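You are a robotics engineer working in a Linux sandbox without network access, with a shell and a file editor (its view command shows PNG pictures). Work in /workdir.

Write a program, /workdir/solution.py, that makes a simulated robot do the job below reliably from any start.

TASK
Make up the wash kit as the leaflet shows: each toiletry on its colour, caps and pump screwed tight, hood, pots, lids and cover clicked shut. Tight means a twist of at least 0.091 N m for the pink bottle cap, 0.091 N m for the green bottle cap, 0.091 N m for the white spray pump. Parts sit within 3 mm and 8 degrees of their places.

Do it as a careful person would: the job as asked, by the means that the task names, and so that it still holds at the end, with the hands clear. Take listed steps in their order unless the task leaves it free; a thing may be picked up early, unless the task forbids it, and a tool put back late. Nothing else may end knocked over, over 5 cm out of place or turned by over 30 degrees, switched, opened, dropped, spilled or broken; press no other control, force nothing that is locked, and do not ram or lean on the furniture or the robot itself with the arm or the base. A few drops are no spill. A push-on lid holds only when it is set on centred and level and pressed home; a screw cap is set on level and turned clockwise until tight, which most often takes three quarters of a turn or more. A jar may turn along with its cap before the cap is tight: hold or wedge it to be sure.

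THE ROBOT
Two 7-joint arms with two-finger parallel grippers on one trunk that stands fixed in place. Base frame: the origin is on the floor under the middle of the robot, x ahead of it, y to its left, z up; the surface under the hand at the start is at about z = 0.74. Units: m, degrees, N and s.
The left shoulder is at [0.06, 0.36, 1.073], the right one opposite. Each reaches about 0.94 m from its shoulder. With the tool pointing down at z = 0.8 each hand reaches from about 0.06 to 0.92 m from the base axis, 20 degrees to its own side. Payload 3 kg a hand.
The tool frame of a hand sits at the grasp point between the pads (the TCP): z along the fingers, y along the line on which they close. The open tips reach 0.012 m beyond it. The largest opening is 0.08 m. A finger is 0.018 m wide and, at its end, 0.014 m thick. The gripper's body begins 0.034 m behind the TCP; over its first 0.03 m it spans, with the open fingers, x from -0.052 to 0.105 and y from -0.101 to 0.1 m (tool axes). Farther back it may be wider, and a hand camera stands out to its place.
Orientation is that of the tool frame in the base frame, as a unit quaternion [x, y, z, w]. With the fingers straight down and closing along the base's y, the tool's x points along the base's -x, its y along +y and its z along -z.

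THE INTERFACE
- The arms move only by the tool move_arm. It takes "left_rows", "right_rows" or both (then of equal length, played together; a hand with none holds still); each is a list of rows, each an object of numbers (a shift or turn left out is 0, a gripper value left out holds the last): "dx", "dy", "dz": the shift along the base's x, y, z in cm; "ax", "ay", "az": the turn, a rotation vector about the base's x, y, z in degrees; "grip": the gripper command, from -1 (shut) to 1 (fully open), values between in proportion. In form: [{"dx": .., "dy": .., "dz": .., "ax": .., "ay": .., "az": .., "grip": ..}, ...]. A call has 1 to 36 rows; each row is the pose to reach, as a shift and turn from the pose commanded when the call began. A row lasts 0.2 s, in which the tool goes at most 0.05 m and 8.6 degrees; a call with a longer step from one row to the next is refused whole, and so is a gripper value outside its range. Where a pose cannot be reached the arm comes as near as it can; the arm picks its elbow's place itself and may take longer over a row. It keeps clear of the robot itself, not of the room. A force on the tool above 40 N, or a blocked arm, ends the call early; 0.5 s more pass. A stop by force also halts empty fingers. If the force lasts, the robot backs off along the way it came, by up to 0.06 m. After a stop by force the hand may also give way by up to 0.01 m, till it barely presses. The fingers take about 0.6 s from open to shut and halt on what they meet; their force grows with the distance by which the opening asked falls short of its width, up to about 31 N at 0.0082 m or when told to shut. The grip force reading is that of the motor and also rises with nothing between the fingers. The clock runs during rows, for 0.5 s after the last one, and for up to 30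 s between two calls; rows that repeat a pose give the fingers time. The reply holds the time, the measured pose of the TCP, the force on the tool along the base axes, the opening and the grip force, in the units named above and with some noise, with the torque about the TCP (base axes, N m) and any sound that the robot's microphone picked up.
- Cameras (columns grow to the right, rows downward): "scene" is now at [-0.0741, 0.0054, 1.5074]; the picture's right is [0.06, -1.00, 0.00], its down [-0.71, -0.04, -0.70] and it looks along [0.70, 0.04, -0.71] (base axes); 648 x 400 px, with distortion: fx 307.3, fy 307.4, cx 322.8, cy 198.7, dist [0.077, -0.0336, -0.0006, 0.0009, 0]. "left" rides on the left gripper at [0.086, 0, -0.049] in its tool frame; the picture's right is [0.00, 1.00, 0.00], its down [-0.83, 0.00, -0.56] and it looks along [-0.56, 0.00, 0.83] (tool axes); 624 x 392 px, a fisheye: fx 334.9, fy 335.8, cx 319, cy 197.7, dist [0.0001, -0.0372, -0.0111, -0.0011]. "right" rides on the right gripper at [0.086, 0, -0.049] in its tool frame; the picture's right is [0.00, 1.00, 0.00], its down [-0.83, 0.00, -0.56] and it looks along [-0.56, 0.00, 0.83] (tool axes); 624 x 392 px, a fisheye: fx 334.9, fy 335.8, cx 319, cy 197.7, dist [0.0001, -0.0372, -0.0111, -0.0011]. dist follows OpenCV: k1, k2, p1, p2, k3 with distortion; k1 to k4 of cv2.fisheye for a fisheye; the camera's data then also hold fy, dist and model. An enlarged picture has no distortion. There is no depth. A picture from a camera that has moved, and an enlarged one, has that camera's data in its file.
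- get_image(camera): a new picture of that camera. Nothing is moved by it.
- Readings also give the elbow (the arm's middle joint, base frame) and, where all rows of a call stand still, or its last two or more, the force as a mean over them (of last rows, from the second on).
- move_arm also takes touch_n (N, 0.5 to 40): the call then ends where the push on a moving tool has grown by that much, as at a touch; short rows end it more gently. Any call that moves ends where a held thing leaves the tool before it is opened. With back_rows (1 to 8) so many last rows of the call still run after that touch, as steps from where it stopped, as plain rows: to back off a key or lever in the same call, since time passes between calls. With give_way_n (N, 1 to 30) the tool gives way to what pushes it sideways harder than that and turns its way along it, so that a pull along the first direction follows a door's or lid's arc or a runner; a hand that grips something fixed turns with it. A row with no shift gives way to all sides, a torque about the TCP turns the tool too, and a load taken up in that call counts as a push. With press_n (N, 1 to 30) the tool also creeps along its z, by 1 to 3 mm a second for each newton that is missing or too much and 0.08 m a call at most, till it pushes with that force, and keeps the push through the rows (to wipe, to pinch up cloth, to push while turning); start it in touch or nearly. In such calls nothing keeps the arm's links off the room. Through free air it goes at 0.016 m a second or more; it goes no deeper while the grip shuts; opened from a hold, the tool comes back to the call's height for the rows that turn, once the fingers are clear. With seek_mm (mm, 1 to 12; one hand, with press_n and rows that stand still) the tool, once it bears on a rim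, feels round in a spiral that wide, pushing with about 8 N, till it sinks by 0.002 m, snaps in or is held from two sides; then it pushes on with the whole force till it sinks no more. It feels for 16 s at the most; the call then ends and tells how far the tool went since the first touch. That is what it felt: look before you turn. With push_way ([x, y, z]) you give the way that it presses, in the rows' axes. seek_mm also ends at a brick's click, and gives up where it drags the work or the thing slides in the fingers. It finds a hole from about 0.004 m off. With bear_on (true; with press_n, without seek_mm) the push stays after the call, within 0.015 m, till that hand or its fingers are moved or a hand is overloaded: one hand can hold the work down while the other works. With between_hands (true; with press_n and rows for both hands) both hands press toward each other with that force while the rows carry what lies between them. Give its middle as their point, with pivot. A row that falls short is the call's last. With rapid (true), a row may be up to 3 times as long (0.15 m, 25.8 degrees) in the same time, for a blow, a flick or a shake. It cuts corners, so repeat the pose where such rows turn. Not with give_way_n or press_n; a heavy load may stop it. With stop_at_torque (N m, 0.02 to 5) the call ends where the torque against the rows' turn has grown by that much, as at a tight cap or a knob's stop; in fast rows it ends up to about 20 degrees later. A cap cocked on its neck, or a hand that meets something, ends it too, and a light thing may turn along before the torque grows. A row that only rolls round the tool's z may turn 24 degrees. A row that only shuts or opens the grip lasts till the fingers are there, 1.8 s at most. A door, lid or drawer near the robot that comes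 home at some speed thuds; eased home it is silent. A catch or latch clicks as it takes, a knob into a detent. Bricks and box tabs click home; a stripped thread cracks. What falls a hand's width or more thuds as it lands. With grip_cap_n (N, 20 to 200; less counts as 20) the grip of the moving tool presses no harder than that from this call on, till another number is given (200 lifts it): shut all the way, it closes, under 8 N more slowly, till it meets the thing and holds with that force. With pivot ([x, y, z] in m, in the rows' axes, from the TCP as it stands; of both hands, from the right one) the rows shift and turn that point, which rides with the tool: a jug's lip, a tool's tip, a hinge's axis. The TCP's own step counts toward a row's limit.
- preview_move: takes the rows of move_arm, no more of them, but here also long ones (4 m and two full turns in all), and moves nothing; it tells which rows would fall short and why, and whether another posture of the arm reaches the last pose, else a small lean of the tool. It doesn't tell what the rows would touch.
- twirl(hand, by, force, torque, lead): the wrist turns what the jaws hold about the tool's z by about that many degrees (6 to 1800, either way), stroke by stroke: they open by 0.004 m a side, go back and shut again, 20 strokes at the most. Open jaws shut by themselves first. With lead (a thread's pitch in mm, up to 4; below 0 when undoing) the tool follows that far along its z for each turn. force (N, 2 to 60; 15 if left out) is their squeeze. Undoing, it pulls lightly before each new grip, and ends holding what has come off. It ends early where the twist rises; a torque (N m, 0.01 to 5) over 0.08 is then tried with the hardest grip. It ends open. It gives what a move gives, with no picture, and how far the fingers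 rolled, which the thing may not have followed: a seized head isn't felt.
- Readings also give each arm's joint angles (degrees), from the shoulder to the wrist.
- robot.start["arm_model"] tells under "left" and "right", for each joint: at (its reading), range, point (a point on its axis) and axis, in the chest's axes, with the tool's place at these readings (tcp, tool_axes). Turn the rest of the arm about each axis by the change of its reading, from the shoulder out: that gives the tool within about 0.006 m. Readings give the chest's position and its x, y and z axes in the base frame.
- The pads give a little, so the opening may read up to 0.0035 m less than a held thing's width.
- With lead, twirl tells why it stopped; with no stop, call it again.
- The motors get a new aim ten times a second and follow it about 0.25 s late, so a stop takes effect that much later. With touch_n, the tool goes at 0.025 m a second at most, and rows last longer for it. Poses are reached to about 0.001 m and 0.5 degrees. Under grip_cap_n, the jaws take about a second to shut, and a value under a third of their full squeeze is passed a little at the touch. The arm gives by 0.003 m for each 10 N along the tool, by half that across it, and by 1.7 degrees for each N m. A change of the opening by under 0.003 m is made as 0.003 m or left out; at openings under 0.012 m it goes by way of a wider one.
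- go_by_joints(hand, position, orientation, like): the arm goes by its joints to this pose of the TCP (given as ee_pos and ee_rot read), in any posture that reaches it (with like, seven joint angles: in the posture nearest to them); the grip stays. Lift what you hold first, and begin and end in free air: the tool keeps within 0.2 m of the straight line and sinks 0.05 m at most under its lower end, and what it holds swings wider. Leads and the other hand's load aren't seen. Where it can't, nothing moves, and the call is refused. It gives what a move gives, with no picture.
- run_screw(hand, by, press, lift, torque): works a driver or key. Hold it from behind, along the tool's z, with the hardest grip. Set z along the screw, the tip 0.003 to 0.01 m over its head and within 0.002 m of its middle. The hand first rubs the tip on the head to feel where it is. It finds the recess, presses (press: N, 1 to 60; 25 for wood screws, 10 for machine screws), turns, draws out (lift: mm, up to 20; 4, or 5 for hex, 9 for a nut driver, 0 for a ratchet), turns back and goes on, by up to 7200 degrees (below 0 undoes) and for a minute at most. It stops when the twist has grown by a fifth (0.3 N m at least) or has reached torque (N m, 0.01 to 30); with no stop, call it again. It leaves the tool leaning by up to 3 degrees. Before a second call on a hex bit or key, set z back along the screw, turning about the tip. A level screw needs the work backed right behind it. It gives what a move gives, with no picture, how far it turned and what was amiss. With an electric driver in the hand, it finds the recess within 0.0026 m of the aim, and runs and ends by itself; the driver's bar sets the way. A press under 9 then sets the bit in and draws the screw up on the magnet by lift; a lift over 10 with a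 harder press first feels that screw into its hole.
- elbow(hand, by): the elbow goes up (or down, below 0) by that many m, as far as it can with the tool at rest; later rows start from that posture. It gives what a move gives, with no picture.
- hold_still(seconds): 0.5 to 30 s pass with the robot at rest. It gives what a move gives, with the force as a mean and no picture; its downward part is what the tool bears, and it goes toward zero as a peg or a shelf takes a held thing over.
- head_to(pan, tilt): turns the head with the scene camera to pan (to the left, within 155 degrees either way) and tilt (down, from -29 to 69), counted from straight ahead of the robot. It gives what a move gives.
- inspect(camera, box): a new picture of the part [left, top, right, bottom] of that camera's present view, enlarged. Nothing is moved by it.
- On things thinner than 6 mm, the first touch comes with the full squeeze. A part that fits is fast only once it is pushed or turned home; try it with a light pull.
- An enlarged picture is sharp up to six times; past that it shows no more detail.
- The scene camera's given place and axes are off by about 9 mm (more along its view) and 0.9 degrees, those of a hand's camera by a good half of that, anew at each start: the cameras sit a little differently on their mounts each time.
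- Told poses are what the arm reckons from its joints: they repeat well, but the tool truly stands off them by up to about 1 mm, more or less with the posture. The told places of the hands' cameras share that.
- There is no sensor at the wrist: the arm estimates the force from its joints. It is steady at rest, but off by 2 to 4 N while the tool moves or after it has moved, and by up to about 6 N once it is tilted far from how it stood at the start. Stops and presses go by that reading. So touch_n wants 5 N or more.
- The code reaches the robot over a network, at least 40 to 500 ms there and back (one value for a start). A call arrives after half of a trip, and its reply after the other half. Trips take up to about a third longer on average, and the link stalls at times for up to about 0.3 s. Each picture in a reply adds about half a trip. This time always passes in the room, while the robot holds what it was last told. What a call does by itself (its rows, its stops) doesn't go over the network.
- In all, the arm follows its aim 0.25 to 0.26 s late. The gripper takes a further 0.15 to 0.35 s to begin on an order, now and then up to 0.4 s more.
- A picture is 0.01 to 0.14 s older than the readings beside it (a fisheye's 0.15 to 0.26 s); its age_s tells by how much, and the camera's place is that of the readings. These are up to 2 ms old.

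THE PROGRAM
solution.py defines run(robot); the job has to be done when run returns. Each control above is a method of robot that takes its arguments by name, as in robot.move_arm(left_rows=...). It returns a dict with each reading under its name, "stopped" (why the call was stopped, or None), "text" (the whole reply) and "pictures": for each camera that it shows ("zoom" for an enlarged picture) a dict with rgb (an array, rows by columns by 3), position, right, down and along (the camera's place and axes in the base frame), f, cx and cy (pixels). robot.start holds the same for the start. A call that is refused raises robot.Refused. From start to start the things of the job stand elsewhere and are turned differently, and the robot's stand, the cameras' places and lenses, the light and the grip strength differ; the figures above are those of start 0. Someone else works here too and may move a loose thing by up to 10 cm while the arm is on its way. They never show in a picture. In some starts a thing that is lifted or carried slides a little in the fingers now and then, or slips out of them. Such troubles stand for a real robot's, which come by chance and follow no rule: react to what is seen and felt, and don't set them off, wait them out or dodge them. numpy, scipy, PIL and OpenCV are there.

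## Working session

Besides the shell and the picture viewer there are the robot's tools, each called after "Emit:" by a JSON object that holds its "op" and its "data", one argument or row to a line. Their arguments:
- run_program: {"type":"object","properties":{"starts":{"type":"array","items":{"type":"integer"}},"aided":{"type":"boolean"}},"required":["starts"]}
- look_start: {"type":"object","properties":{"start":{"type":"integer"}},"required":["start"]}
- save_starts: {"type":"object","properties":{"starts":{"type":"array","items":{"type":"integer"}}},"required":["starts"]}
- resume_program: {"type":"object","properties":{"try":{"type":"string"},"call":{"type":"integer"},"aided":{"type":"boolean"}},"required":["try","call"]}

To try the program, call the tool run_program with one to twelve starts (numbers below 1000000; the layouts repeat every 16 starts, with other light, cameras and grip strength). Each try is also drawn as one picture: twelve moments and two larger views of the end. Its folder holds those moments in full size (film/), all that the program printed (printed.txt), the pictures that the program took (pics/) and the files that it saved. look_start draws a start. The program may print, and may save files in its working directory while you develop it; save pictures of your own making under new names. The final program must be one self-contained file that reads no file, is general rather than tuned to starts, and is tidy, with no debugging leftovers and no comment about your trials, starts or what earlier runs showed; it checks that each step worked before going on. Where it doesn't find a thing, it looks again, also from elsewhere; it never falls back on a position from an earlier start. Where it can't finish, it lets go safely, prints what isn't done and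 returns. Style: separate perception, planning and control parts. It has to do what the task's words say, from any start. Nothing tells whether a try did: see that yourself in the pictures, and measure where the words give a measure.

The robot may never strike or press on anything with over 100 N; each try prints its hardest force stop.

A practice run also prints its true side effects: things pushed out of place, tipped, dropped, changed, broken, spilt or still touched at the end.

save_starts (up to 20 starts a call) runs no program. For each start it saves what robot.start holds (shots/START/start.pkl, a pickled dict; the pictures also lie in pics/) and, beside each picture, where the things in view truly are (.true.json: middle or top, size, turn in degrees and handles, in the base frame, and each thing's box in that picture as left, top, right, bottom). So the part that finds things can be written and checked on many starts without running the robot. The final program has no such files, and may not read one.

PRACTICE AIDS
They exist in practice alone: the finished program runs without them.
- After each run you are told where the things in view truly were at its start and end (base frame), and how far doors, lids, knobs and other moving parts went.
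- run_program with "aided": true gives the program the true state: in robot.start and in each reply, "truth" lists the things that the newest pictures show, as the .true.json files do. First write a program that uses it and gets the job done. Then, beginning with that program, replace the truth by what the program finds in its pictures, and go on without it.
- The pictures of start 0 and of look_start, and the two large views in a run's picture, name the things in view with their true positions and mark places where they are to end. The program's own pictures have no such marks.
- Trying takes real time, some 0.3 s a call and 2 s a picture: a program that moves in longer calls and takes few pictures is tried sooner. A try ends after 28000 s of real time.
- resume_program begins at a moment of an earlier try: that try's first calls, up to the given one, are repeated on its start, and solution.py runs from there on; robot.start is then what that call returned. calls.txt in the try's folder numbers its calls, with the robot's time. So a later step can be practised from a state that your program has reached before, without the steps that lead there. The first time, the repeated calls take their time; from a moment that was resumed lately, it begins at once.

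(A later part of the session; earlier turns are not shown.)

```bash
cd /workdir; cat dev/ck.py dev/sheet.py; cat dev/lg.sh dev/ev.sh mk.sh; ls runs/057_start120 | head -50
```

```text
import sys, glob, pickle, json
sys.path.insert(0,'/workdir/dev')
src=''.join(open(f).read() for f in sorted(glob.glob('/workdir/src/[0-9]*.py')))+open('/workdir/dev/devrun.py').read()
open('/tmp/sol_dev.py','w').write(src); sys.path.insert(0,'/tmp')
from sol_dev import *
from mont import mont
from PIL import Image
def loadjob(path): return Loader(open(path,'rb')).load()[0]
def load(f):
    f=f.replace('.png','')
    p=json.load(open(f+'.json')); p={k:(np.array(v) if isinstance(v,list) else v) for k,v in p.items()}; p['rgb']=np.array(Image.open(f+'.png').convert('RGB')); return p
def draw(view,sight,im=None):
    im=view.picture['rgb'].copy() if im is None else im
    if sight is not None and sight.edges is not None:
        e=sight.edges; m=abs(e.misfit(view,sight.pose))<max(.4,1.6/view.scale(sight.pose[:3,3]))
        for q,ok,s in zip(view.project(apply(sight.pose,e.points)),m,e.strength): cv2.circle(im,tuple(np.rint(q).astype(int)),2,(0,255,255) if ok and s>.5 else (255,0,0),-1)
    return im
import re, os
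def pic(run, call):
    calls=[int(l.split()[0]) for l in open(run+'/calls.txt') if l.strip().endswith('inspect')]
    fs=sorted(glob.glob(run+'/pics/*_zoom.json'),key=lambda f:int(os.path.basename(f).split('_')[0]))
    return load(fs[calls[len(calls)-len(fs):].index(call)].replace('.json',''))
def saws(run, name):
    out=[]; side='left'
    for l in open(run+'/log.txt'):
        m=re.match(r'#(\d+) +saw (.*?) \((\S+) (\S+) (\S+) y(\S+)\) (\S+)',l)
        if m and name in m[2]: out.append((int(m[1]),m[2],upright(*map(float,m.groups()[2:6])),float(m[7])))
    return out
"""sheet.py RUN FROM TO [cols] [size] -> /tmp/sheet.png"""
import sys,glob,os,cv2,numpy as np
run,a,b=sys.argv[1],int(sys.argv[2]),int(sys.argv[3]); cols=int(sys.argv[4]) if len(sys.argv)>4 else 6; size=int(sys.argv[5]) if len(sys.argv)>5 else 310
calls=[int(l.split()[0]) for l in open(run+'/calls.txt') if l.strip().endswith('inspect')]
fs=sorted(glob.glob(run+'/pics/*_zoom.png'),key=lambda f:int(os.path.basename(f).split('_')[0]))
ims=[]
for c,f in zip(calls[len(calls)-len(fs):],fs):
    if a<=c<=b:
        im=cv2.resize(cv2.imread(f),(size,size),interpolation=cv2.INTER_AREA); cv2.putText(im,str(c),(4,22),0,.7,(255,0,255),2); ims.append(im)
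while len(ims)%cols: ims.append(0*ims[0])
cv2.imwrite('/tmp/sheet.png',np.vstack([np.hstack(ims[k:k+cols]) for k in range(0,len(ims),cols)]))
#!/bin/bash
# lg.sh RUN FROM TO : log lines between calls
awk -v a=$2 -v b=${3:-99999} '{ if ($1 ~ /^#/) n=substr($1,2)+0; if (n>=a && n<=b) print }' runs/$1/log.txt | grep -v "^  File\|^    [a-z~^ ]*[~^]\+$\|^    [a-z]\|^Traceback\|true move.*tilt [012] " | cut -c1-${W:-170}
#!/bin/bash
# ev.sh RUN : the events of a run, repeats left out
grep "DROP\|RESCUED\|LOST\|TROUBLE\|identified\|passing\|righting\|laying\|lifting\|drawing\|set aside\|stopped\|MOVED\|SLID" runs/$1/log.txt | awk '/DROP|TROUBLE|MOVED|SLID/{on=1} on' | sed 's/ | w.*//; s/ (left hand)//; s/; the commanded.*//' | awk '{k=$0; sub(/^#[0-9]+ /,"",k); if (k ~ /identified/) {k2=$2 $3 $4; if (k2==last) next; last=k2} else last=""; if (seen[k]++<2) print}' | cut -c1-${W:-150}
#!/bin/bash
# mk.sh LAST [checkpoint] [extra file]
cd /workdir; cat src/[0-9]*.py dev/devrun.py $3 > solution.py
if [ -n "$2" ]; then echo "RESUME='/workdir/$2'" >> solution.py; else echo "RESUME=None" >> solution.py; fi
echo "LAST=$1" >> solution.py; python3 -m py_compile solution.py
calls.txt
ck01.pkl
ck02.pkl
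ck03.pkl
ck04.pkl
ck05.pkl
ck06.pkl
ck07.pkl
ck08.pkl
ck09.pkl
ck10.pkl
film
film.png
fit0064.jpg
fit0066.jpg
fit0069.jpg
fit0073.jpg
fit0075.jpg
fit0080c.jpg
fit0083c.jpg
fit0090.jpg
fit0093.jpg
fit0100.jpg
fit0102c.jpg
fit0104.jpg
fit0107.jpg
fit0111.jpg
fit0113.jpg
fit0114c.jpg
fit0119c.jpg
fit0125.jpg
fit0127.jpg
fit0129c.jpg
fit0131.jpg
fit0134.jpg
fit0138.jpg
fit0140.jpg
fit0141c.jpg
fit0146c.jpg
fit0152.jpg
fit0154.jpg
fit0157.jpg
fit0164.jpg
fit0166c.jpg
fit0168.jpg
fit0171.jpg
fit0175.jpg
fit0177.jpg
fit0178c.jpg
fit0184c.jpg
```

View /tmp/sheet.png

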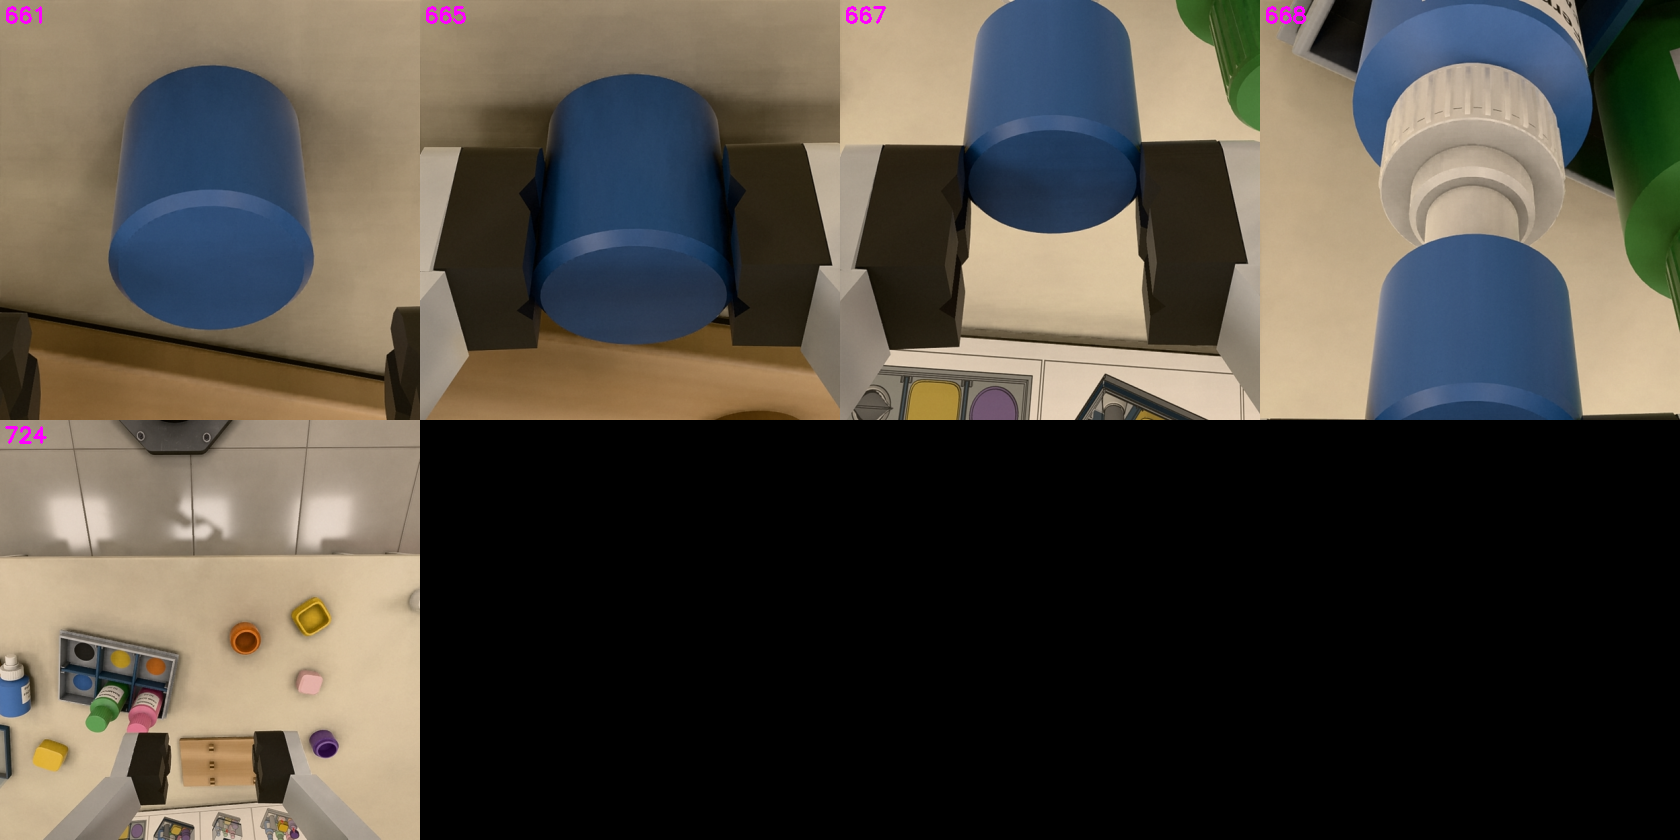

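```bash
cd /workdir; grep -B2 "SLID" runs/0[345]*/log.txt | grep -v "^--" | cut -c1-170; cat dev/devrun.py
```

```text
runs/034_start1/log.txt-#119   in hand first short divider 0.74 [0.5 -0.4 -0.0] [-0.0 -0.0 0.0]
runs/034_start1/log.txt-#121   carried first short divider 0.78 [2.2 0.1 0.3] [-0.0 2.3 0.4]
runs/034_start1/log.txt:#121   SLID
runs/034_start1/log.txt-#295   in hand first nozzle 0.46 [-2.6 1.5 -0.2] [-0.0 0.2 -0.0]
runs/034_start1/log.txt-#297   carried first nozzle 0.71 [6.6 0.1 -3.4] [0.0 -1.7 0.0]
runs/034_start1/log.txt:#297   SLID
runs/034_start1/log.txt-#340   in hand first nozzle 0.74 [-1.5 0.9 -0.0] [0.0 0.2 0.0]
runs/034_start1/log.txt-#342   carried first nozzle 0.71 [6.1 0.2 -3.3] [-0.0 -3.9 0.0]
runs/034_start1/log.txt:#342   SLID
runs/034_start1/log.txt-#379   in hand second nozzle 0.79 [-0.4 0.3 0.1] [-0.0 -0.1 0.0]
runs/034_start1/log.txt-#381   carried second nozzle 0.92 [7.4 0.2 -3.9] [-0.0 -0.8 -0.0]
runs/034_start1/log.txt:#381   SLID
runs/034_start2/log.txt-#105   in hand first short divider 1.00 [1.0 -0.2 0.1] [-0.0 -0.2 -0.0]
runs/034_start2/log.txt-#107   carried first short divider 0.96 [0.1 0.0 1.0] [-0.0 1.6 0.1]
runs/034_start2/log.txt:#107   SLID
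runs/034_start2/log.txt-#139   in hand second short divider 0.87 [0.4 0.0 0.1] [-0.1 -0.2 -0.2]
runs/034_start2/log.txt-#141   carried second short divider 0.93 [-2.2 -0.0 0.0] [-0.0 -4.9 0.2]
runs/034_start2/log.txt:#141   SLID
runs/034_start2/log.txt-#186   in hand second short divider 0.87 [0.5 0.1 0.1] [-0.1 -0.2 -0.1]
runs/034_start2/log.txt-#188   carried second short divider 0.97 [-1.2 -0.1 -0.7] [0.0 -10.6 0.4]
runs/034_start2/log.txt:#188   SLID
runs/034_start2/log.txt-#341   in hand second nozzle 0.71 [0.1 0.0 0.2] [0.0 -0.0 -0.0]
runs/034_start2/log.txt-#343   carried second nozzle 0.82 [6.7 0.3 -4.0] [0.0 -1.0 0.0]
runs/034_start2/log.txt:#343   SLID
runs/034_start2/log.txt-#392   in hand second nozzle 0.61 [-1.6 -0.4 -0.1] [0.0 0.3 0.0]
runs/034_start2/log.txt-#394   carried second nozzle 0.77 [4.9 0.3 -3.0] [0.0 -6.3 0.0]
runs/034_start2/log.txt:#394   SLID
runs/034_start2/log.txt-      true move pink bottle cap [553.0 -208.0 752.0] -> [700.0 54.0 855.0] tilt 0 yaw -46.0
runs/034_start2/log.txt-#509   carried pink cap 0.99 [-0.0 0.0 3.2] [-0.0 -0.4 -0.0]
runs/034_start2/log.txt:#509   SLID
runs/034_start2/log.txt-      true move small soap cake [601.0 347.0 751.0] -> [647.0 0.0 790.0] tilt 2 yaw 1.0
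runs/034_start2/log.txt-#745   carried soap 0.85 [-0.2 -0.1 0.6] [-0.0 3.4 -0.0]
runs/034_start2/log.txt:#745   SLID
runs/035_start10/log.txt-      true move long divider [838.0 239.0 758.0] -> [737.0 -18.0 794.0] tilt 0 yaw -88.0
runs/035_start10/log.txt-#82   carried long divider 0.80 [0.0 -0.1 3.9] [0.0 0.1 0.1]
runs/035_start10/log.txt:#82   SLID
runs/035_start4/log.txt-#123   took first short divider error [-0.4 0.5 -0.1] 31.20 | w3.2 f[-1.2 1.2 0.4] 
runs/035_start4/log.txt-#124   in hand first short divider 0.65 [0.3 -0.1 0.0] [-0.0 0.0 0.2]
runs/035_start4/log.txt:      TRUE SLIDE first short divider [-1.3 1.3 0.5] tilt 1
runs/035_start4/log.txt-#153   in hand second short divider 0.67 [0.1 -0.2 0.0] [0.0 0.0 -0.1]
runs/035_start4/log.txt-#155   carried second short divider 0.49 [0.4 0.2 3.1] [-0.0 4.1 -0.2]
runs/035_start4/log.txt:#155   SLID
runs/035_start4/log.txt-#206   took second short divider error [0.1 0.5 -0.5] 30.90 | w3.2 f[-1.7 0.6 0.2] 
runs/035_start4/log.txt-#207   in hand second short divider 0.77 [0.1 -0.2 0.0] [-0.0 0.0 0.1]
runs/035_start4/log.txt:      TRUE SLIDE second short divider [-1.4 1.4 0.7] tilt 0
runs/035_start4/log.txt-#209   carried second short divider 0.54 [0.7 0.1 5.1] [-0.0 6.4 -0.4]
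runs/035_start4/log.txt:#209   SLID
runs/035_start4/log.txt-#254   took second short divider error [-0.1 0.8 -0.2] 30.80 | w3.2 f[-0.4 0.2 0.6] 
runs/035_start4/log.txt-#255   in hand second short divider 0.75 [0.4 -0.2 0.0] [0.0 0.0 0.2]
runs/035_start4/log.txt:      TRUE SLIDE second short divider [-1.4 0.6 0.5] tilt 1
runs/035_start4/log.txt-#257   carried second short divider 0.83 [0.6 0.0 3.7] [0.0 5.2 -0.1]
runs/035_start4/log.txt:#257   SLID
runs/035_start4/log.txt-#347   in hand first nozzle 0.62 [-0.9 -0.2 -0.0] [-0.0 -0.1 -0.0]
runs/035_start4/log.txt-#349   carried first nozzle 0.79 [-0.2 0.1 1.2] [-0.0 -5.5 0.0]
runs/035_start4/log.txt:#349   SLID
runs/035_start4/log.txt-#370   in hand second nozzle 0.77 [-0.4 -0.0 0.0] [-0.0 -0.3 -0.0]
runs/035_start4/log.txt-#372   carried second nozzle 0.83 [-0.1 0.1 1.1] [-0.0 -5.7 -0.0]
runs/035_start4/log.txt:#372   SLID
runs/035_start5/log.txt-#180   took second short divider error [-0.2 0.5 -0.7] 34.50 | w3.1 f[0.0 -0.6 2.5] 
runs/035_start5/log.txt-#181   in hand second short divider 0.46 [0.9 -0.2 0.0] [-0.0 -0.0 -0.1]
runs/035_start5/log.txt:      TRUE SLIDE second short divider [-0.9 1.2 -1.2] tilt 0
runs/035_start7/log.txt-      true move long divider [844.0 326.0 758.0] -> [669.0 -1.0 794.0] tilt 0 yaw -90.0
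runs/035_start7/log.txt-#106   carried long divider 0.88 [0.1 0.0 1.9] [0.0 1.1 0.0]
runs/035_start7/log.txt:#106   SLID
runs/035_start9/log.txt-#104   in hand first short divider 0.68 [-0.5 0.1 -0.1] [-0.0 0.0 0.1]
runs/035_start9/log.txt-#107   carried first short divider 0.59 [-0.1 -0.4 -1.3] [-0.0 -0.9 -0.5]
runs/035_start9/log.txt:#107   SLID
runs/039_start18/log.txt-#108   took first short divider error [0.2 0.2 0.0] 28.00 j[-22  51 -80] m[666  45  50] | w3.2 f[0.9 0.6 -0.5] 
runs/039_start18/log.txt-#109   in hand first short divider 0.87 [0.6 0.5 -0.0] [0.0 -0.1 -0.6]
runs/039_start18/log.txt:      TRUE SLIDE first short divider [-2.0 1.3 0.4] tilt 0
runs/039_start18/log.txt-#139   took second short divider error [-0.3 -0.1 -0.1] 28.60 j[-23  47 -75] m[639  42  45] | w3.2 f[-0.8 -0.8 -0.4] 
runs/039_start18/log.txt-#140   in hand second short divider 0.91 [0.1 -0.1 0.2] [-0.0 -0.2 0.1]
runs/039_start18/log.txt:      TRUE SLIDE second short divider [-1.6 1.4 1.0] tilt 0
runs/039_start18/log.txt-#484   in hand soap holder 0.83 [0.4 -0.3 -0.3] [0.0 -0.7 0.0]
runs/039_start18/log.txt-      true move yellow soap holder [573.0 247.0 748.0] -> [645.0 1.0 788.0] tilt 1 yaw -90.0
runs/039_start18/log.txt:      TRUE SLIDE soap holder [0.6 0.7 3.7] tilt 1
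runs/039_start18/log.txt-#486   carried soap holder 0.38 0.77 [-1.6 -0.4 4.3] [0.1 -2.6 -0.2]
runs/039_start18/log.txt:#486   SLID
runs/039_start18/log.txt-#553   in hand soap 0.58 [-2.3 -0.1 1.0] [0.0 0.9 0.0]
runs/039_start18/log.txt-      true move small soap cake [601.0 347.0 751.0] -> [643.0 4.0 790.0] tilt 2 yaw -1.0
runs/039_start18/log.txt:      TRUE SLIDE soap [-1.3 2.2 1.4] tilt 2
runs/039_start23/log.txt-#153   took second short divider error [-0.2 -0.4 0.1] 35.30 j[-27  53 -89] m[669  56  50] | w3.0 f[2.9 1.7 0.5] 
runs/039_start23/log.txt-#154   in hand second short divider 0.71 [0.6 -0.2 0.0] [0.0 -0.1 0.3]
runs/039_start23/log.txt:      TRUE SLIDE second short divider [0.2 -1.0 2.4] tilt 3
runs/039_start29/log.txt-#238   took first nozzle error [0.3 0.4 -0.7] 17.50 j[-17  36  14] m[576  49  35] | w18.5 f[-0.6 0.6 0.7] 
runs/039_start29/log.txt-#239   in hand first nozzle 0.84 [-0.9 0.8 -0.2] [0.0 -0.0 -0.0]
runs/039_start29/log.txt:      TRUE SLIDE first nozzle [0.2 -0.4 -0.8] tilt 5
runs/040_start21/log.txt-#148   took first short divider error [0.3 -0.2 0.1] 38.30 j[-26  52 -76] m[661  43  49] | w3.1 f[-1.8 -0.4 1.0] 
runs/040_start21/log.txt-#149   in hand first short divider 0.64 [0.3 -0.1 -0.0] [-0.0 0.1 -0.2]
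runs/040_start21/log.txt:      TRUE SLIDE first short divider [-2.3 0.4 0.4] tilt 0
runs/040_start30/log.txt-#187   took first short divider error [-0.3 -0.1 -0.8] 40.30 j[-12  48 -62] m[658  22  48] | w3.0 f[0.7 -0.4 1.8] 
runs/040_start30/log.txt-#188   in hand first short divider 0.74 [0.5 -0.8 0.0] [0.0 -0.1 0.4]
runs/040_start30/log.txt:      TRUE SLIDE first short divider [-1.0 -0.1 3.2] tilt 3
runs/040_start40/log.txt-#201   took second short divider error [0.1 -0.4 -0.1] 29.20 j[-16  57 -70] m[694  30  56] | w3.1 f[-0.7 0.2 0.0] 
runs/040_start40/log.txt-#202   in hand second short divider 0.91 [0.5 -0.3 -0.0] [0.0 0.0 -0.1]
runs/040_start40/log.txt:      TRUE SLIDE second short divider [-0.5 0.4 2.8] tilt 4
runs/040_start43/log.txt-#522   in hand soap holder 0.99 [0.4 0.1 0.2] [0.0 -0.1 -0.0]
runs/040_start43/log.txt-      true move yellow soap holder [569.0 249.0 748.0] -> [646.0 3.0 787.0] tilt 2 yaw -97.0
runs/040_start43/log.txt:      TRUE SLIDE soap holder [-0.2 0.0 4.8] tilt 2
runs/040_start43/log.txt-#524   carried soap holder 0.25 0.72 [-0.9 0.0 4.7] [-0.0 1.9 0.0]
runs/040_start43/log.txt:#524   SLID
runs/040_start43/log.txt-#594   in hand soap 0.60 [-0.7 0.2 0.3] [0.0 0.1 -0.0]
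runs/040_start43/log.txt-      true move small soap cake [586.0 322.0 751.0] -> [645.0 4.0 791.0] tilt 0 yaw -6.0
runs/040_start43/log.txt:      TRUE SLIDE soap [0.8 2.1 0.3] tilt 0
runs/042_start30/log.txt-      true move blue spray bottle [701.0 -52.0 781.0] -> [728.0 99.0 781.0] tilt 0 yaw -81.0
runs/042_start30/log.txt-      true move white spray pump [677.0 -274.0 795.0] -> [695.0 -54.0 886.0] tilt 14 yaw -93.0
runs/042_start30/log.txt:      TRUE SLIDE pump [5.4 -0.8 -3.6] tilt 14
runs/042_start30/log.txt-#350   carried pump 0.53 0.88 [-1.1 0.1 -1.9] [0.1 7.8 -0.0]
runs/042_start30/log.txt:#350   SLID
runs/042_start49/log.txt-#165   in hand second short divider 0.75 [-0.2 0.4 -0.0] [0.0 0.0 -0.1]
runs/042_start49/log.txt-      true move small soap cake [670.0 232.0 750.0] -> [663.0 224.0 750.0] tilt 0 yaw -94.0
runs/042_start49/log.txt:      TRUE SLIDE second short divider [4.1 0.2 8.8] tilt 4
runs/042_start49/log.txt-#257   took second short divider error [0.1 0.3 -0.2] 37.40 j[-21  55 -81] m[682  45  53] | w3.2 f[1.8 -0.9 1.0] 
runs/042_start49/log.txt-#258   in hand second short divider 0.71 [0.4 0.4 -0.0] [0.0 -0.1 -0.2]
runs/042_start49/log.txt:      TRUE SLIDE second short divider [0.4 -0.3 0.2] tilt 5
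runs/042_start49/log.txt-#347   took first nozzle error [0.1 0.2 -0.2] 17.60 j[-30  36  11] m[554  37  32] | w18.5 f[2.6 -0.9 1.2] 
runs/042_start49/log.txt-#348   in hand first nozzle 0.77 [-2.0 1.9 -0.2] [0.0 0.1 0.0]
runs/042_start49/log.txt:      TRUE SLIDE first nozzle [-0.4 -0.2 -0.0] tilt 8
runs/042_start49/log.txt-      true move small soap cake [669.0 236.0 750.0] -> [676.0 324.0 750.0] tilt 0 yaw -164.0
runs/042_start49/log.txt-      true move white spray pump [691.0 -347.0 795.0] -> [681.0 3.0 889.0] tilt 12 yaw -88.0
runs/042_start49/log.txt:      TRUE SLIDE pump [5.9 -0.1 -6.7] tilt 12
runs/042_start49/log.txt-#401   carried pump 0.37 0.75 [-0.5 0.2 -4.9] [0.1 3.9 -0.0]
runs/042_start49/log.txt:#401   SLID
runs/042_start52/log.txt-      true move blue spray bottle [697.0 -55.0 781.0] -> [683.0 89.0 782.0] tilt 0 yaw -109.0
runs/042_start52/log.txt-      true move white spray pump [701.0 -358.0 795.0] -> [695.0 -56.0 888.0] tilt 3 yaw -72.0
runs/042_start52/log.txt:      TRUE SLIDE pump [1.7 0.4 -5.4] tilt 3
runs/042_start52/log.txt-#308   carried pump 0.43 0.98 [0.1 0.1 -5.2] [0.0 -0.5 -0.0]
runs/042_start52/log.txt:#308   SLID
runs/043_start52/log.txt-      true move small soap cake [560.0 335.0 758.0] -> [614.0 238.0 762.0] tilt 10 yaw -90.0
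runs/043_start52/log.txt-      true move small soap cake [614.0 238.0 762.0] -> [645.0 5.0 790.0] tilt 10 yaw -90.0
runs/043_start52/log.txt:      TRUE SLIDE soap [0.8 -0.1 -0.6] tilt 10
runs/043_start54/log.txt-#250   took first nozzle error [0.0 -0.1 0.1] 19.40 j[-33  39   5] m[566  30  34] | w18.6 f[1.3 -2.4 0.4] 
runs/043_start54/log.txt-#251   in hand first nozzle 0.84 [0.1 1.1 0.1] [0.0 0.1 0.0]
runs/043_start54/log.txt:      TRUE SLIDE first nozzle [0.1 0.1 0.5] tilt 3
runs/044_start60/log.txt-#1253   in hand green bottle 0.83 [0.3 0.2 -0.5] [0.0 0.0 0.3]
runs/044_start60/log.txt-      true move green travel bottle [739.0 131.0 760.0] -> [570.0 30.0 780.0] tilt 90 yaw -1.0
runs/044_start60/log.txt:      TRUE SLIDE green bottle [0.4 0.2 0.1] tilt 90
runs/044_start62/log.txt-#1330   in hand blue bottle 0.63 [-0.5 -0.1 -0.3] [0.1 0.5 0.2]
runs/044_start62/log.txt-      true move blue spray bottle [640.0 115.0 767.0] -> [710.0 220.0 780.0] tilt 91 yaw 5.0
runs/044_start62/log.txt:      TRUE SLIDE blue bottle [-0.5 -0.1 0.4] tilt 91
runs/044_start63/log.txt-#880   took first nozzle error [-0.0 0.3 0.5] 19.70 j[ 2 32 42] m[577  92  33] | w19.0 f[1.7 0.3 -0.8] 
runs/044_start63/log.txt-#881   in hand first nozzle 1.00 [0.0 0.1 -0.4] [0.0 -0.1 0.0]
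runs/044_start63/log.txt:      TRUE SLIDE first nozzle [-0.6 0.0 0.7] tilt 17
runs/044_start63/log.txt-#977   in hand pump 1.00 [1.0 -0.1 -0.9] [0.0 0.3 0.0]
runs/044_start63/log.txt-      true move white spray pump [696.0 -127.0 762.0] -> [622.0 -139.0 782.0] tilt 111 yaw -153.0
runs/044_start63/log.txt:      TRUE SLIDE pump [-0.4 -1.5 -0.3] tilt 111
runs/045_start64/log.txt-#452   in hand blue bottle 0.72 [-1.5 -0.5 -1.6] [0.0 0.1 -0.1]
runs/045_start64/log.txt-      true move blue spray bottle [864.0 -126.0 760.0] -> [729.0 -142.0 796.0] tilt 1 yaw 175.0
runs/045_start64/log.txt:      TRUE SLIDE blue bottle [1.0 -1.5 -1.3] tilt 1
runs/045_start64/log.txt-#618   in hand pump 0.33 [-2.8 -0.2 -0.9] [0.0 -0.0 0.0]
runs/045_start64/log.txt-      true move white spray pump [777.0 75.0 762.0] -> [740.0 175.0 783.0] tilt 112 yaw -4.0
runs/045_start64/log.txt:      TRUE SLIDE pump [1.4 0.3 0.2] tilt 112
runs/045_start64/log.txt-#810   in hand green cap 0.88 [-0.8 0.1 0.8] [-0.3 -0.0 -0.0]
runs/045_start64/log.txt-      true move green bottle cap [556.0 52.0 753.0] -> [551.0 40.0 777.0] tilt 24 yaw 104.0
runs/045_start64/log.txt:      TRUE SLIDE green cap [0.2 -0.2 -0.3] tilt 24
runs/045_start65/log.txt-#825   in hand purple pot 0.73 [0.0 -0.5 0.7] [0.2 0.1 0.0]
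runs/045_start65/log.txt-#827   carried purple pot 0.34 0.95 [0.4 0.4 -2.4] [0.1 0.1 -0.0]
runs/045_start65/log.txt:#827   SLID
runs/045_start66/log.txt-#794   in hand soap 0.91 [1.7 -0.3 0.4] [0.2 -0.2 -0.1]
runs/045_start66/log.txt-      true move small soap cake [562.0 15.0 751.0] -> [644.0 3.0 789.0] tilt 180 yaw -92.0
runs/045_start66/log.txt:      TRUE SLIDE soap [-0.3 0.1 0.6] tilt 180
runs/045_start67/log.txt-#905   in hand purple pot 0.36 [-0.5 -1.5 -0.7] [0.7 -0.4 0.0]
runs/045_start67/log.txt-#907   carried purple pot 0.41 0.67 [-0.1 -0.1 -2.9] [1.7 -2.3 -0.2]
runs/045_start67/log.txt:#907   SLID
runs/045_start68/log.txt-#470   took second nozzle error [0.0 -0.3 -0.0] 18.50 j[-5 22 -6] m[493  32  21   4] | w18.9 f[-0.8 0.3 1.3] 
runs/045_start68/log.txt-#471   in hand second nozzle 0.36 [-1.2 -1.3 -0.1] [0.0 -0.1 -0.0]
runs/045_start68/log.txt:      TRUE SLIDE second nozzle [-0.9 0.8 -0.2] tilt 138
runs/045_start68/log.txt-#489   took second nozzle error [-0.0 -0.5 -0.2] 19.10 j[-23  21 -68] m[464 -42  19   4] | w18.9 f[-0.3 -0.5 1.9] 
runs/045_start68/log.txt-#490   in hand second nozzle 0.54 [-0.5 -0.4 0.0] [0.2 0.0 -0.0]
runs/045_start68/log.txt:      TRUE SLIDE second nozzle [0.3 -0.4 0.3] tilt 139
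runs/045_start68/log.txt-#506   took second nozzle error [0.0 0.2 0.2] 18.70 j[-22  22 -69] m[466 -42  20   4] | w19.0 f[0.8 0.0 1.5] 
< truncated lines 172-216 >
...046_start67/log.txt-      true move pink bottle cap [703.0 164.0 753.0] -> [700.0 151.0 774.0] tilt 88 yaw -172.0
runs/046_start67/log.txt:      TRUE SLIDE pink cap [-0.5 -0.2 0.3] tilt 88
runs/046_start67/log.txt-#499   in hand pink cap 0.94 [-1.8 0.5 0.4] [0.1 0.0 -0.1]
runs/046_start67/log.txt-      true move pink bottle cap [699.0 151.0 754.0] -> [701.0 150.0 777.0] tilt 25 yaw 42.0
runs/046_start67/log.txt:      TRUE SLIDE pink cap [-0.3 -0.4 0.1] tilt 25
runs/046_start67/log.txt-#638   in hand green cap 0.00 [0.0 0.0 -0.0] [0.0 0.0 0.0]
runs/046_start67/log.txt-      true move green bottle cap [638.0 -44.0 761.0] -> [560.0 -150.0 778.0] tilt 129 yaw -135.0
runs/046_start67/log.txt:      TRUE SLIDE green cap [-0.6 -0.1 0.5] tilt 129
runs/046_start67/log.txt-#655   in hand green cap 0.96 [-2.7 -0.1 0.3] [0.2 0.0 0.0]
runs/046_start67/log.txt-      true move green bottle cap [539.0 -146.0 752.0] -> [549.0 -149.0 778.0] tilt 106 yaw -174.0
runs/046_start67/log.txt:      TRUE SLIDE green cap [-1.0 -0.8 0.1] tilt 106
runs/046_start67/log.txt-#672   in hand green cap 0.98 [-1.2 0.0 1.1] [0.2 -0.0 0.0]
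runs/046_start67/log.txt-      true move green bottle cap [551.0 -141.0 754.0] -> [549.0 -149.0 774.0] tilt 12 yaw 148.0
runs/046_start67/log.txt:      TRUE SLIDE green cap [-0.9 0.4 0.7] tilt 12
runs/046_start67/log.txt-#897   in hand orange pot 0.00 [-0.0 -0.0 0.0] [0.0 0.0 0.0]
runs/046_start67/log.txt-      true move orange cream pot [651.0 51.0 768.0] -> [640.0 201.0 784.0] tilt 68 yaw -107.0
runs/046_start67/log.txt:      TRUE SLIDE orange pot [0.2 -0.9 -0.1] tilt 68
runs/046_start67/log.txt-#899   carried orange pot 0.57 0.91 [0.0 0.3 -1.9] [0.4 -1.6 -0.1]
runs/046_start67/log.txt:#899   SLID
runs/046_start67/log.txt-#928   in hand orange pot 0.82 [0.4 -0.3 0.5] [0.3 0.4 0.0]
runs/046_start67/log.txt-      true move orange cream pot [691.0 252.0 762.0] -> [661.0 221.0 781.0] tilt 23 yaw 28.0
runs/046_start67/log.txt:      TRUE SLIDE orange pot [-0.6 -0.2 -0.0] tilt 23
runs/046_start67/log.txt-#1006   in hand tube 0.99 [-0.4 -0.0 -0.3] [0.0 -0.7 0.4]
runs/046_start67/log.txt-      true move small black tube [535.0 -16.0 750.0] -> [636.0 -168.0 772.0] tilt 97 yaw -87.0
runs/046_start67/log.txt:      TRUE SLIDE tube [0.4 -0.2 0.5] tilt 97
runs/046_start67/log.txt-#1024   in hand tube 0.98 [-1.0 0.0 -0.5] [0.0 -0.3 0.6]
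runs/046_start67/log.txt-      true move small black tube [637.0 -168.0 750.0] -> [665.0 -144.0 772.0] tilt 98 yaw -71.0
runs/046_start67/log.txt:      TRUE SLIDE tube [-0.1 0.4 0.0] tilt 98
runs/046_start67/log.txt-#1043   in hand tube 1.00 [0.4 0.0 -0.3] [0.0 -0.1 0.3]
runs/046_start67/log.txt-      true move small black tube [666.0 -144.0 750.0] -> [635.0 -164.0 772.0] tilt 98 yaw -71.0
runs/046_start67/log.txt:      TRUE SLIDE tube [-0.1 0.7 -0.6] tilt 98
runs/046_start67/log.txt-#1060   in hand tube 0.98 [-0.4 0.1 -0.2] [0.1 -0.4 0.2]
runs/046_start67/log.txt-      true move small black tube [635.0 -164.0 750.0] -> [665.0 -144.0 771.0] tilt 98 yaw -70.0
runs/046_start67/log.txt:      TRUE SLIDE tube [0.1 0.5 0.3] tilt 98
runs/046_start67/log.txt-#1079   in hand tube 1.00 [-0.5 0.2 -0.1] [0.0 -0.2 0.3]
runs/046_start67/log.txt-      true move small black tube [666.0 -144.0 750.0] -> [636.0 -164.0 771.0] tilt 98 yaw -70.0
runs/046_start67/log.txt:      TRUE SLIDE tube [-0.5 0.7 0.0] tilt 98
runs/046_start67/log.txt-#1096   in hand tube 0.98 [-0.5 0.3 -0.1] [0.1 -0.4 -0.0]
runs/046_start67/log.txt-      true move small black tube [635.0 -164.0 750.0] -> [665.0 -144.0 772.0] tilt 98 yaw -70.0
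runs/046_start67/log.txt:      TRUE SLIDE tube [-0.7 0.1 -0.5] tilt 98
runs/050_start70/log.txt-#360   took second short divider error [-0.0 0.2 0.3] 42.10 j[ -8  23 -55] m[483 -17  23   1] | w3.0 f[0.7 1.1 -0.6] 
runs/050_start70/log.txt-#361   in hand second short divider 0.95 [-0.1 0.0 -0.0] [-0.0 -0.0 0.3]
runs/050_start70/log.txt:      TRUE SLIDE second short divider [1.0 1.1 1.2] tilt 3
runs/050_start71/log.txt-#407   in hand pink bottle 0.94 [-0.5 -0.1 1.6] [0.6 2.2 -0.1]
runs/050_start71/log.txt-      true move pink travel bottle [758.0 120.0 760.0] -> [728.0 160.0 796.0] tilt 3 yaw -18.0
runs/050_start71/log.txt:      TRUE SLIDE pink bottle [0.3 -0.1 0.4] tilt 3
runs/050_start73/log.txt-      true move white spray pump [765.0 -42.0 751.0] -> [674.0 -199.0 781.0] tilt 89 yaw -90.0
runs/050_start73/log.txt-      true move white spray pump [674.0 -199.0 781.0] -> [674.0 -200.0 772.0] tilt 89 yaw -91.0
runs/050_start73/log.txt:      TRUE SLIDE pump [0.1 0.4 0.2] tilt 89
runs/056_start104/log.txt-#903   in hand cover 0.99 [-0.3 -0.2 0.0] [-0.4 0.1 -0.0]
runs/056_start104/log.txt-#905   carried cover 0.71 1.00 [-0.0 0.0 -4.5] [0.0 0.0 0.2]
runs/056_start104/log.txt:#905   SLID
runs/056_start110/log.txt-#664   in hand tube 0.84 [-0.1 -0.1 -0.1] [-0.0 0.0 0.1]
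runs/056_start110/log.txt-      true move small black tube [641.0 428.0 785.0] -> [646.0 -55.0 826.0] tilt 0 yaw -90.0
runs/056_start110/log.txt:      TRUE SLIDE tube [-0.2 -0.5 3.4] tilt 0
runs/056_start110/log.txt-#666   carried tube 0.43 0.89 [0.0 0.2 -3.0] [0.4 0.0 0.1]
runs/056_start110/log.txt:#666   SLID
runs/057_start112/log.txt-#318   in hand pump 0.79 [0.2 0.2 -0.1] [0.0 -0.1 -0.0]
runs/057_start112/log.txt-      true move white spray pump [693.0 -350.0 795.0] -> [697.0 -59.0 883.0] tilt 5 yaw -90.0
runs/057_start112/log.txt:      TRUE SLIDE pump [1.5 0.2 -0.2] tilt 5
runs/057_start112/log.txt-      true move small black tube [664.0 273.0 750.0] -> [619.0 216.0 804.0] tilt 7 yaw -43.0
runs/057_start112/log.txt-      POSTURE #647 left [13.0 41.0 20.0 116.0 -93.0 83.0 -26.0] elbow [312.0 270.9 1260.0]
runs/057_start112/log.txt:      TRUE SLIDE tube [0.1 0.3 0.2] tilt 7
runs/057_start115/log.txt-#632   in hand tube 0.00 [-0.0 0.0 0.0] [0.0 0.0 0.0]
runs/057_start115/log.txt-      true move small black tube [520.0 215.0 750.0] -> [581.0 200.0 804.0] tilt 5 yaw -24.0
runs/057_start115/log.txt:      TRUE SLIDE tube [0.4 0.5 0.1] tilt 5
runs/057_start118/log.txt-#701   in hand soap 0.57 [-2.6 -0.1 0.6] [0.4 -0.0 0.0]
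runs/057_start118/log.txt-      true move small soap cake [559.0 352.0 751.0] -> [643.0 2.0 786.0] tilt 8 yaw 1.0
runs/057_start118/log.txt:      TRUE SLIDE soap [0.3 0.7 3.4] tilt 8
runs/057_start118/log.txt-#703   carried soap 0.08 0.83 [-1.1 0.0 -3.5] [-0.2 8.5 0.0]
runs/057_start118/log.txt:#703   SLID
runs/057_start119/log.txt-#139   in hand first short divider 0.87 [0.6 -0.1 0.0] [0.1 -0.0 -0.5]
runs/057_start119/log.txt-      POSTURE #140 left [16.0 45.0 15.0 95.0 -16.0 43.0 39.0] elbow [323.1 262.1 1241.0]
runs/057_start119/log.txt:      TRUE SLIDE first short divider [-2.2 1.4 0.1] tilt 0
runs/057_start119/log.txt-#176   in hand second short divider 0.78 [0.5 -0.2 0.0] [0.0 0.0 -0.3]
runs/057_start119/log.txt-      POSTURE #177 left [18.0 50.0 19.0 86.0 -20.0 47.0 44.0] elbow [330.0 244.9 1216.0]
runs/057_start119/log.txt:      TRUE SLIDE second short divider [-1.8 1.2 -0.9] tilt 0
runs/057_start120/log.txt-      true move white spray pump [649.0 -159.0 754.0] -> [587.0 -163.0 770.0] tilt 93 yaw -53.0
runs/057_start120/log.txt-      true move white spray pump [587.0 -163.0 770.0] -> [578.0 -161.0 772.0] tilt 91 yaw -44.0
runs/057_start120/log.txt:      TRUE SLIDE pump [0.2 0.1 1.8] tilt 91
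runs/057_start120/log.txt-#383   carried pump 0.49 0.88 [-0.2 -0.0 -2.9] [-0.0 0.0 -0.1]
runs/057_start120/log.txt:#383   SLID
runs/057_start120/log.txt-#665   in hand hood 0.88 [-0.3 0.1 -0.3] [0.1 -0.2 0.0]
runs/057_start120/log.txt-#667   carried hood 0.11 0.53 [0.0 0.1 9.4] [0.2 -0.6 0.0]
runs/057_start120/log.txt:#667   SLID
runs/057_start120/log.txt-      POSTURE #936 right [-8.0 49.0 24.0 98.0 -12.0 27.0 -46.0] elbow [351.0 -366.9 1222.0]
runs/057_start120/log.txt-#937   carried soap lid 0.16 0.73 [-0.3 -0.3 7.2] [-4.3 2.2 -0.1]
runs/057_start120/log.txt:#937   SLID

# ---- development only
import pickle, time, traceback, os, io
np.set_printoptions(precision=2, suppress=True, linewidth=220)
TRUE = {"case": "grey wash case", "long divider": "long divider", "first short divider": "short divider", "second short divider": "short divider",
        "pink bottle": "pink travel bottle", "green bottle": "green travel bottle", "blue bottle": "blue spray bottle", "first nozzle": "white bottle nozzle",
        "second nozzle": "white bottle nozzle", "pump": "white spray pump", "pink cap": "pink bottle cap", "green cap": "green bottle cap", "hood": "blue spray hood",
        "orange pot": "orange cream pot", "soap holder": "yellow soap holder", "tube": "small black tube", "soap": "small soap cake", "purple pot": "purple cream pot"}
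class Counting:
    def __init__(self, robot, n): self.r, self.n, self.start, self.Refused, self.truth, self.t, self.all = robot, n, robot.start, robot.Refused, [], 0, {}
    def __getattr__(self, name):
        f = getattr(self.r, name)
        def call(**kw):
            self.n += 1
            r = f(**kw)
            self.t = r.get('time_s', self.t)
            if r.get('truth'):
                self.truth = r['truth']
                for t in self.truth:
                    if t['name'] in ('short divider', 'white bottle nozzle'): continue
                    c = 1000 * np.array(t['centre']); old = self.all.get(t['name'])
                    if old is not None and np.linalg.norm(c - old) > 6: log('      true move %s %s -> %s tilt %s yaw %s' % (t['name'], fmt(old), fmt(c), t.get('tilt'), t.get('yaw')))
                    self.all[t['name']] = c
            for s in ('left', 'right'):
                if s + '_joint angles' in r:
                    j = np.array(r[s + '_joint angles']); state = (abs(j[[0, 2]]).max() > 90, r[s + '_elbow'][2] < 1.17)
                    if state != self.all.get(s, (False, False)): log('      POSTURE #%d %s %s elbow %s' % (self.n, s, fmt(np.rint(j)), fmt(1000 * np.array(r[s + '_elbow']))))
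                    self.all[s] = state
            for l in r['text'].split('\n'):
                if l.startswith('heard'): log('      #%d %s' % (self.n, l))
            if r.get('stopped') and 'as much as was asked' not in r['stopped'] and 'torque grew' not in r['stopped']: log('      stopped #%d %s' % (self.n, r['stopped'][:150]))
            if name == 'preview_move' and any('fall short' in k for k in r): log('      preview #%d %s' % (self.n, ' '.join(r['text'].split())[:420]))
            return r
        return call
ROBOT = None; LOG = None
def log(line):
    global LOG
    if ROBOT is None: return print(line)
    LOG = LOG or open('log.txt', 'w'); LOG.write(line + '\n'); LOG.flush()
def fmt(v):
    if isinstance(v, np.ndarray) and v.shape == (4, 4): return '(%.1f %.1f %.1f y%.1f)' % (*v[:3, 3], yaw_of(v))
    if isinstance(v, (float, np.floating)): return '%.2f' % v
    if isinstance(v, np.ndarray): return '[' + ' '.join('%.1f' % x for x in v.ravel()) + ']'
    return str(v)
def note(*a, arm=None, view=None, sighting=None, name=None, pose=None, held=None, first=False):
    if held:
        ts = [t for t in ROBOT.truth if t['name'] == TRUE.get(held)] if ROBOT else []
        if ts:
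            t = min(ts, key=lambda t: np.linalg.norm(1000 * np.array(t['centre']) - arm.pose[:3, 3]))
            c = apply(inverse(arm.pose), 1000 * np.array(t['centre']))
            if first: arm.grasp.true0 = c
            elif hasattr(arm.grasp, 'true0') and (np.linalg.norm(c - arm.grasp.true0) > 2.2 or t.get('tilt', 0) > 2): log('      TRUE SLIDE %s %s tilt %s' % (held, fmt(c - arm.grasp.true0), t.get('tilt')))
        return
    line = '#%d ' % (ROBOT.n if ROBOT else 0) + ' '.join(fmt(v) for v in a)
    if arm:
        if 'took' in line or 'pressed 8' in line: line += ' j%s m%s' % (np.rint(arm.reply[arm.side + '_joint angles'][4:]).astype(int), np.rint(arm.reach.posture(arm.pose)).astype(int))
        line += ' | w%.1f f%s %s' % (arm.width, fmt(arm.force), 'touch' if 'as much as was asked' in str(arm.stopped) else 'twist' if 'torque grew' in str(arm.stopped) else '')
    if pose is not None and ROBOT:
        ts = [t for t in ROBOT.truth if t['name'] == TRUE.get(name)]
        if ts:
            t = min(ts, key=lambda t: np.linalg.norm(1000 * np.array(t['centre'][:2]) - pose[:2, 3]))
            line += ' ERR %s %s' % (fmt(pose[:2, 3] - 1000 * np.array(t['centre'][:2])), '%.0f' % wrap(yaw_of(pose) - t['yaw'], SHAPES[name].symmetry) if SHAPES[name].symmetry else '')
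    log(line)
    if view is not None and ROBOT:
        im = view.picture['rgb'].copy()
        if sighting is not None and sighting.edges is not None:
            e = sighting.edges; m = abs(e.misfit(view, sighting.pose)) < max(.4, 1.6 / view.scale(sighting.pose[:3, 3]))
            for q, ok, s in zip(view.project(apply(sighting.pose, e.points)), m, e.strength):
                cv2.circle(im, tuple(np.rint(q).astype(int)), 2, (0, 255, 255) if ok and s > .5 else (255, 0, 0), -1)
        cv2.putText(im, '#%d' % ROBOT.n, (5, 25), 0, .8, (255, 0, 255), 2)
        cv2.imwrite('fit%04d%s.jpg' % (ROBOT.n, 'c' if name == 'case' else ''), im[..., ::-1])
class Saver(pickle.Pickler):
    def persistent_id(self, o):
        if isinstance(o, Counting): return ('robot',)
        if isinstance(o, type) and globals().get(o.__name__) is o and o.__module__ == Job.__module__: return ('class', o.__name__)
        if isinstance(o, np.ndarray) and o.ndim == 3 and o.dtype == np.uint8: return ('picture', o.shape)
class Loader(pickle.Unpickler):
    def persistent_load(self, p):
        return ROBOT if p[0] == 'robot' else globals()[p[1]] if p[0] == 'class' else np.zeros(p[1], np.uint8)
def save(job, k):
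    with open('ck%02d.pkl' % k, 'wb') as f: Saver(f).dump((job, k, ROBOT.n))
def run(robot):
    global ROBOT
    ROBOT = Counting(robot, 0)
    if RESUME: job, first, ROBOT.n = Loader(open(RESUME, 'rb')).load()
    else: job, first = Job(ROBOT), 0
    job.__dict__.setdefault('amiss', {}); upgrade(job)
    for k, (step, *arguments) in enumerate(job.steps()):
        if first <= k <= LAST:
            t = time.process_time()
            try: step(*arguments)
            except Exception:
                log(traceback.format_exc()); print('FAILED step', k, arguments[-1:], traceback.format_exc().strip().split('\n')[-1][:150]); break
            save(job, k + 1); log('== step %d done; resume ck%02d at call %d; t %.0f cpu %.0f' % (k, k + 1, ROBOT.n, ROBOT.t, time.process_time() - t))
    if 'EXTRA' in globals(): EXTRA(job)
    elif LAST > 30:
        try: job.withdraw(); print("amiss", [n for n in job.amiss if job.amiss[n]], "left", [n for n in FITTINGS if n not in job.done])
        except Exception: log(traceback.format_exc())
def angles_of(tool):
    return Rotation.from_matrix(tool[:3, :3] @ DOWN).as_euler("ZYX", degrees=True) * (1, -1, 1)
def upgrade(job):
    for arm in job.crew.arms:
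        arm.__dict__.setdefault('joints', np.array(arm.reply[arm.side + '_joint angles'])); arm.__dict__.setdefault('first_joints', np.array([5., -20, 5, 140, 0, 60, 10]))
```

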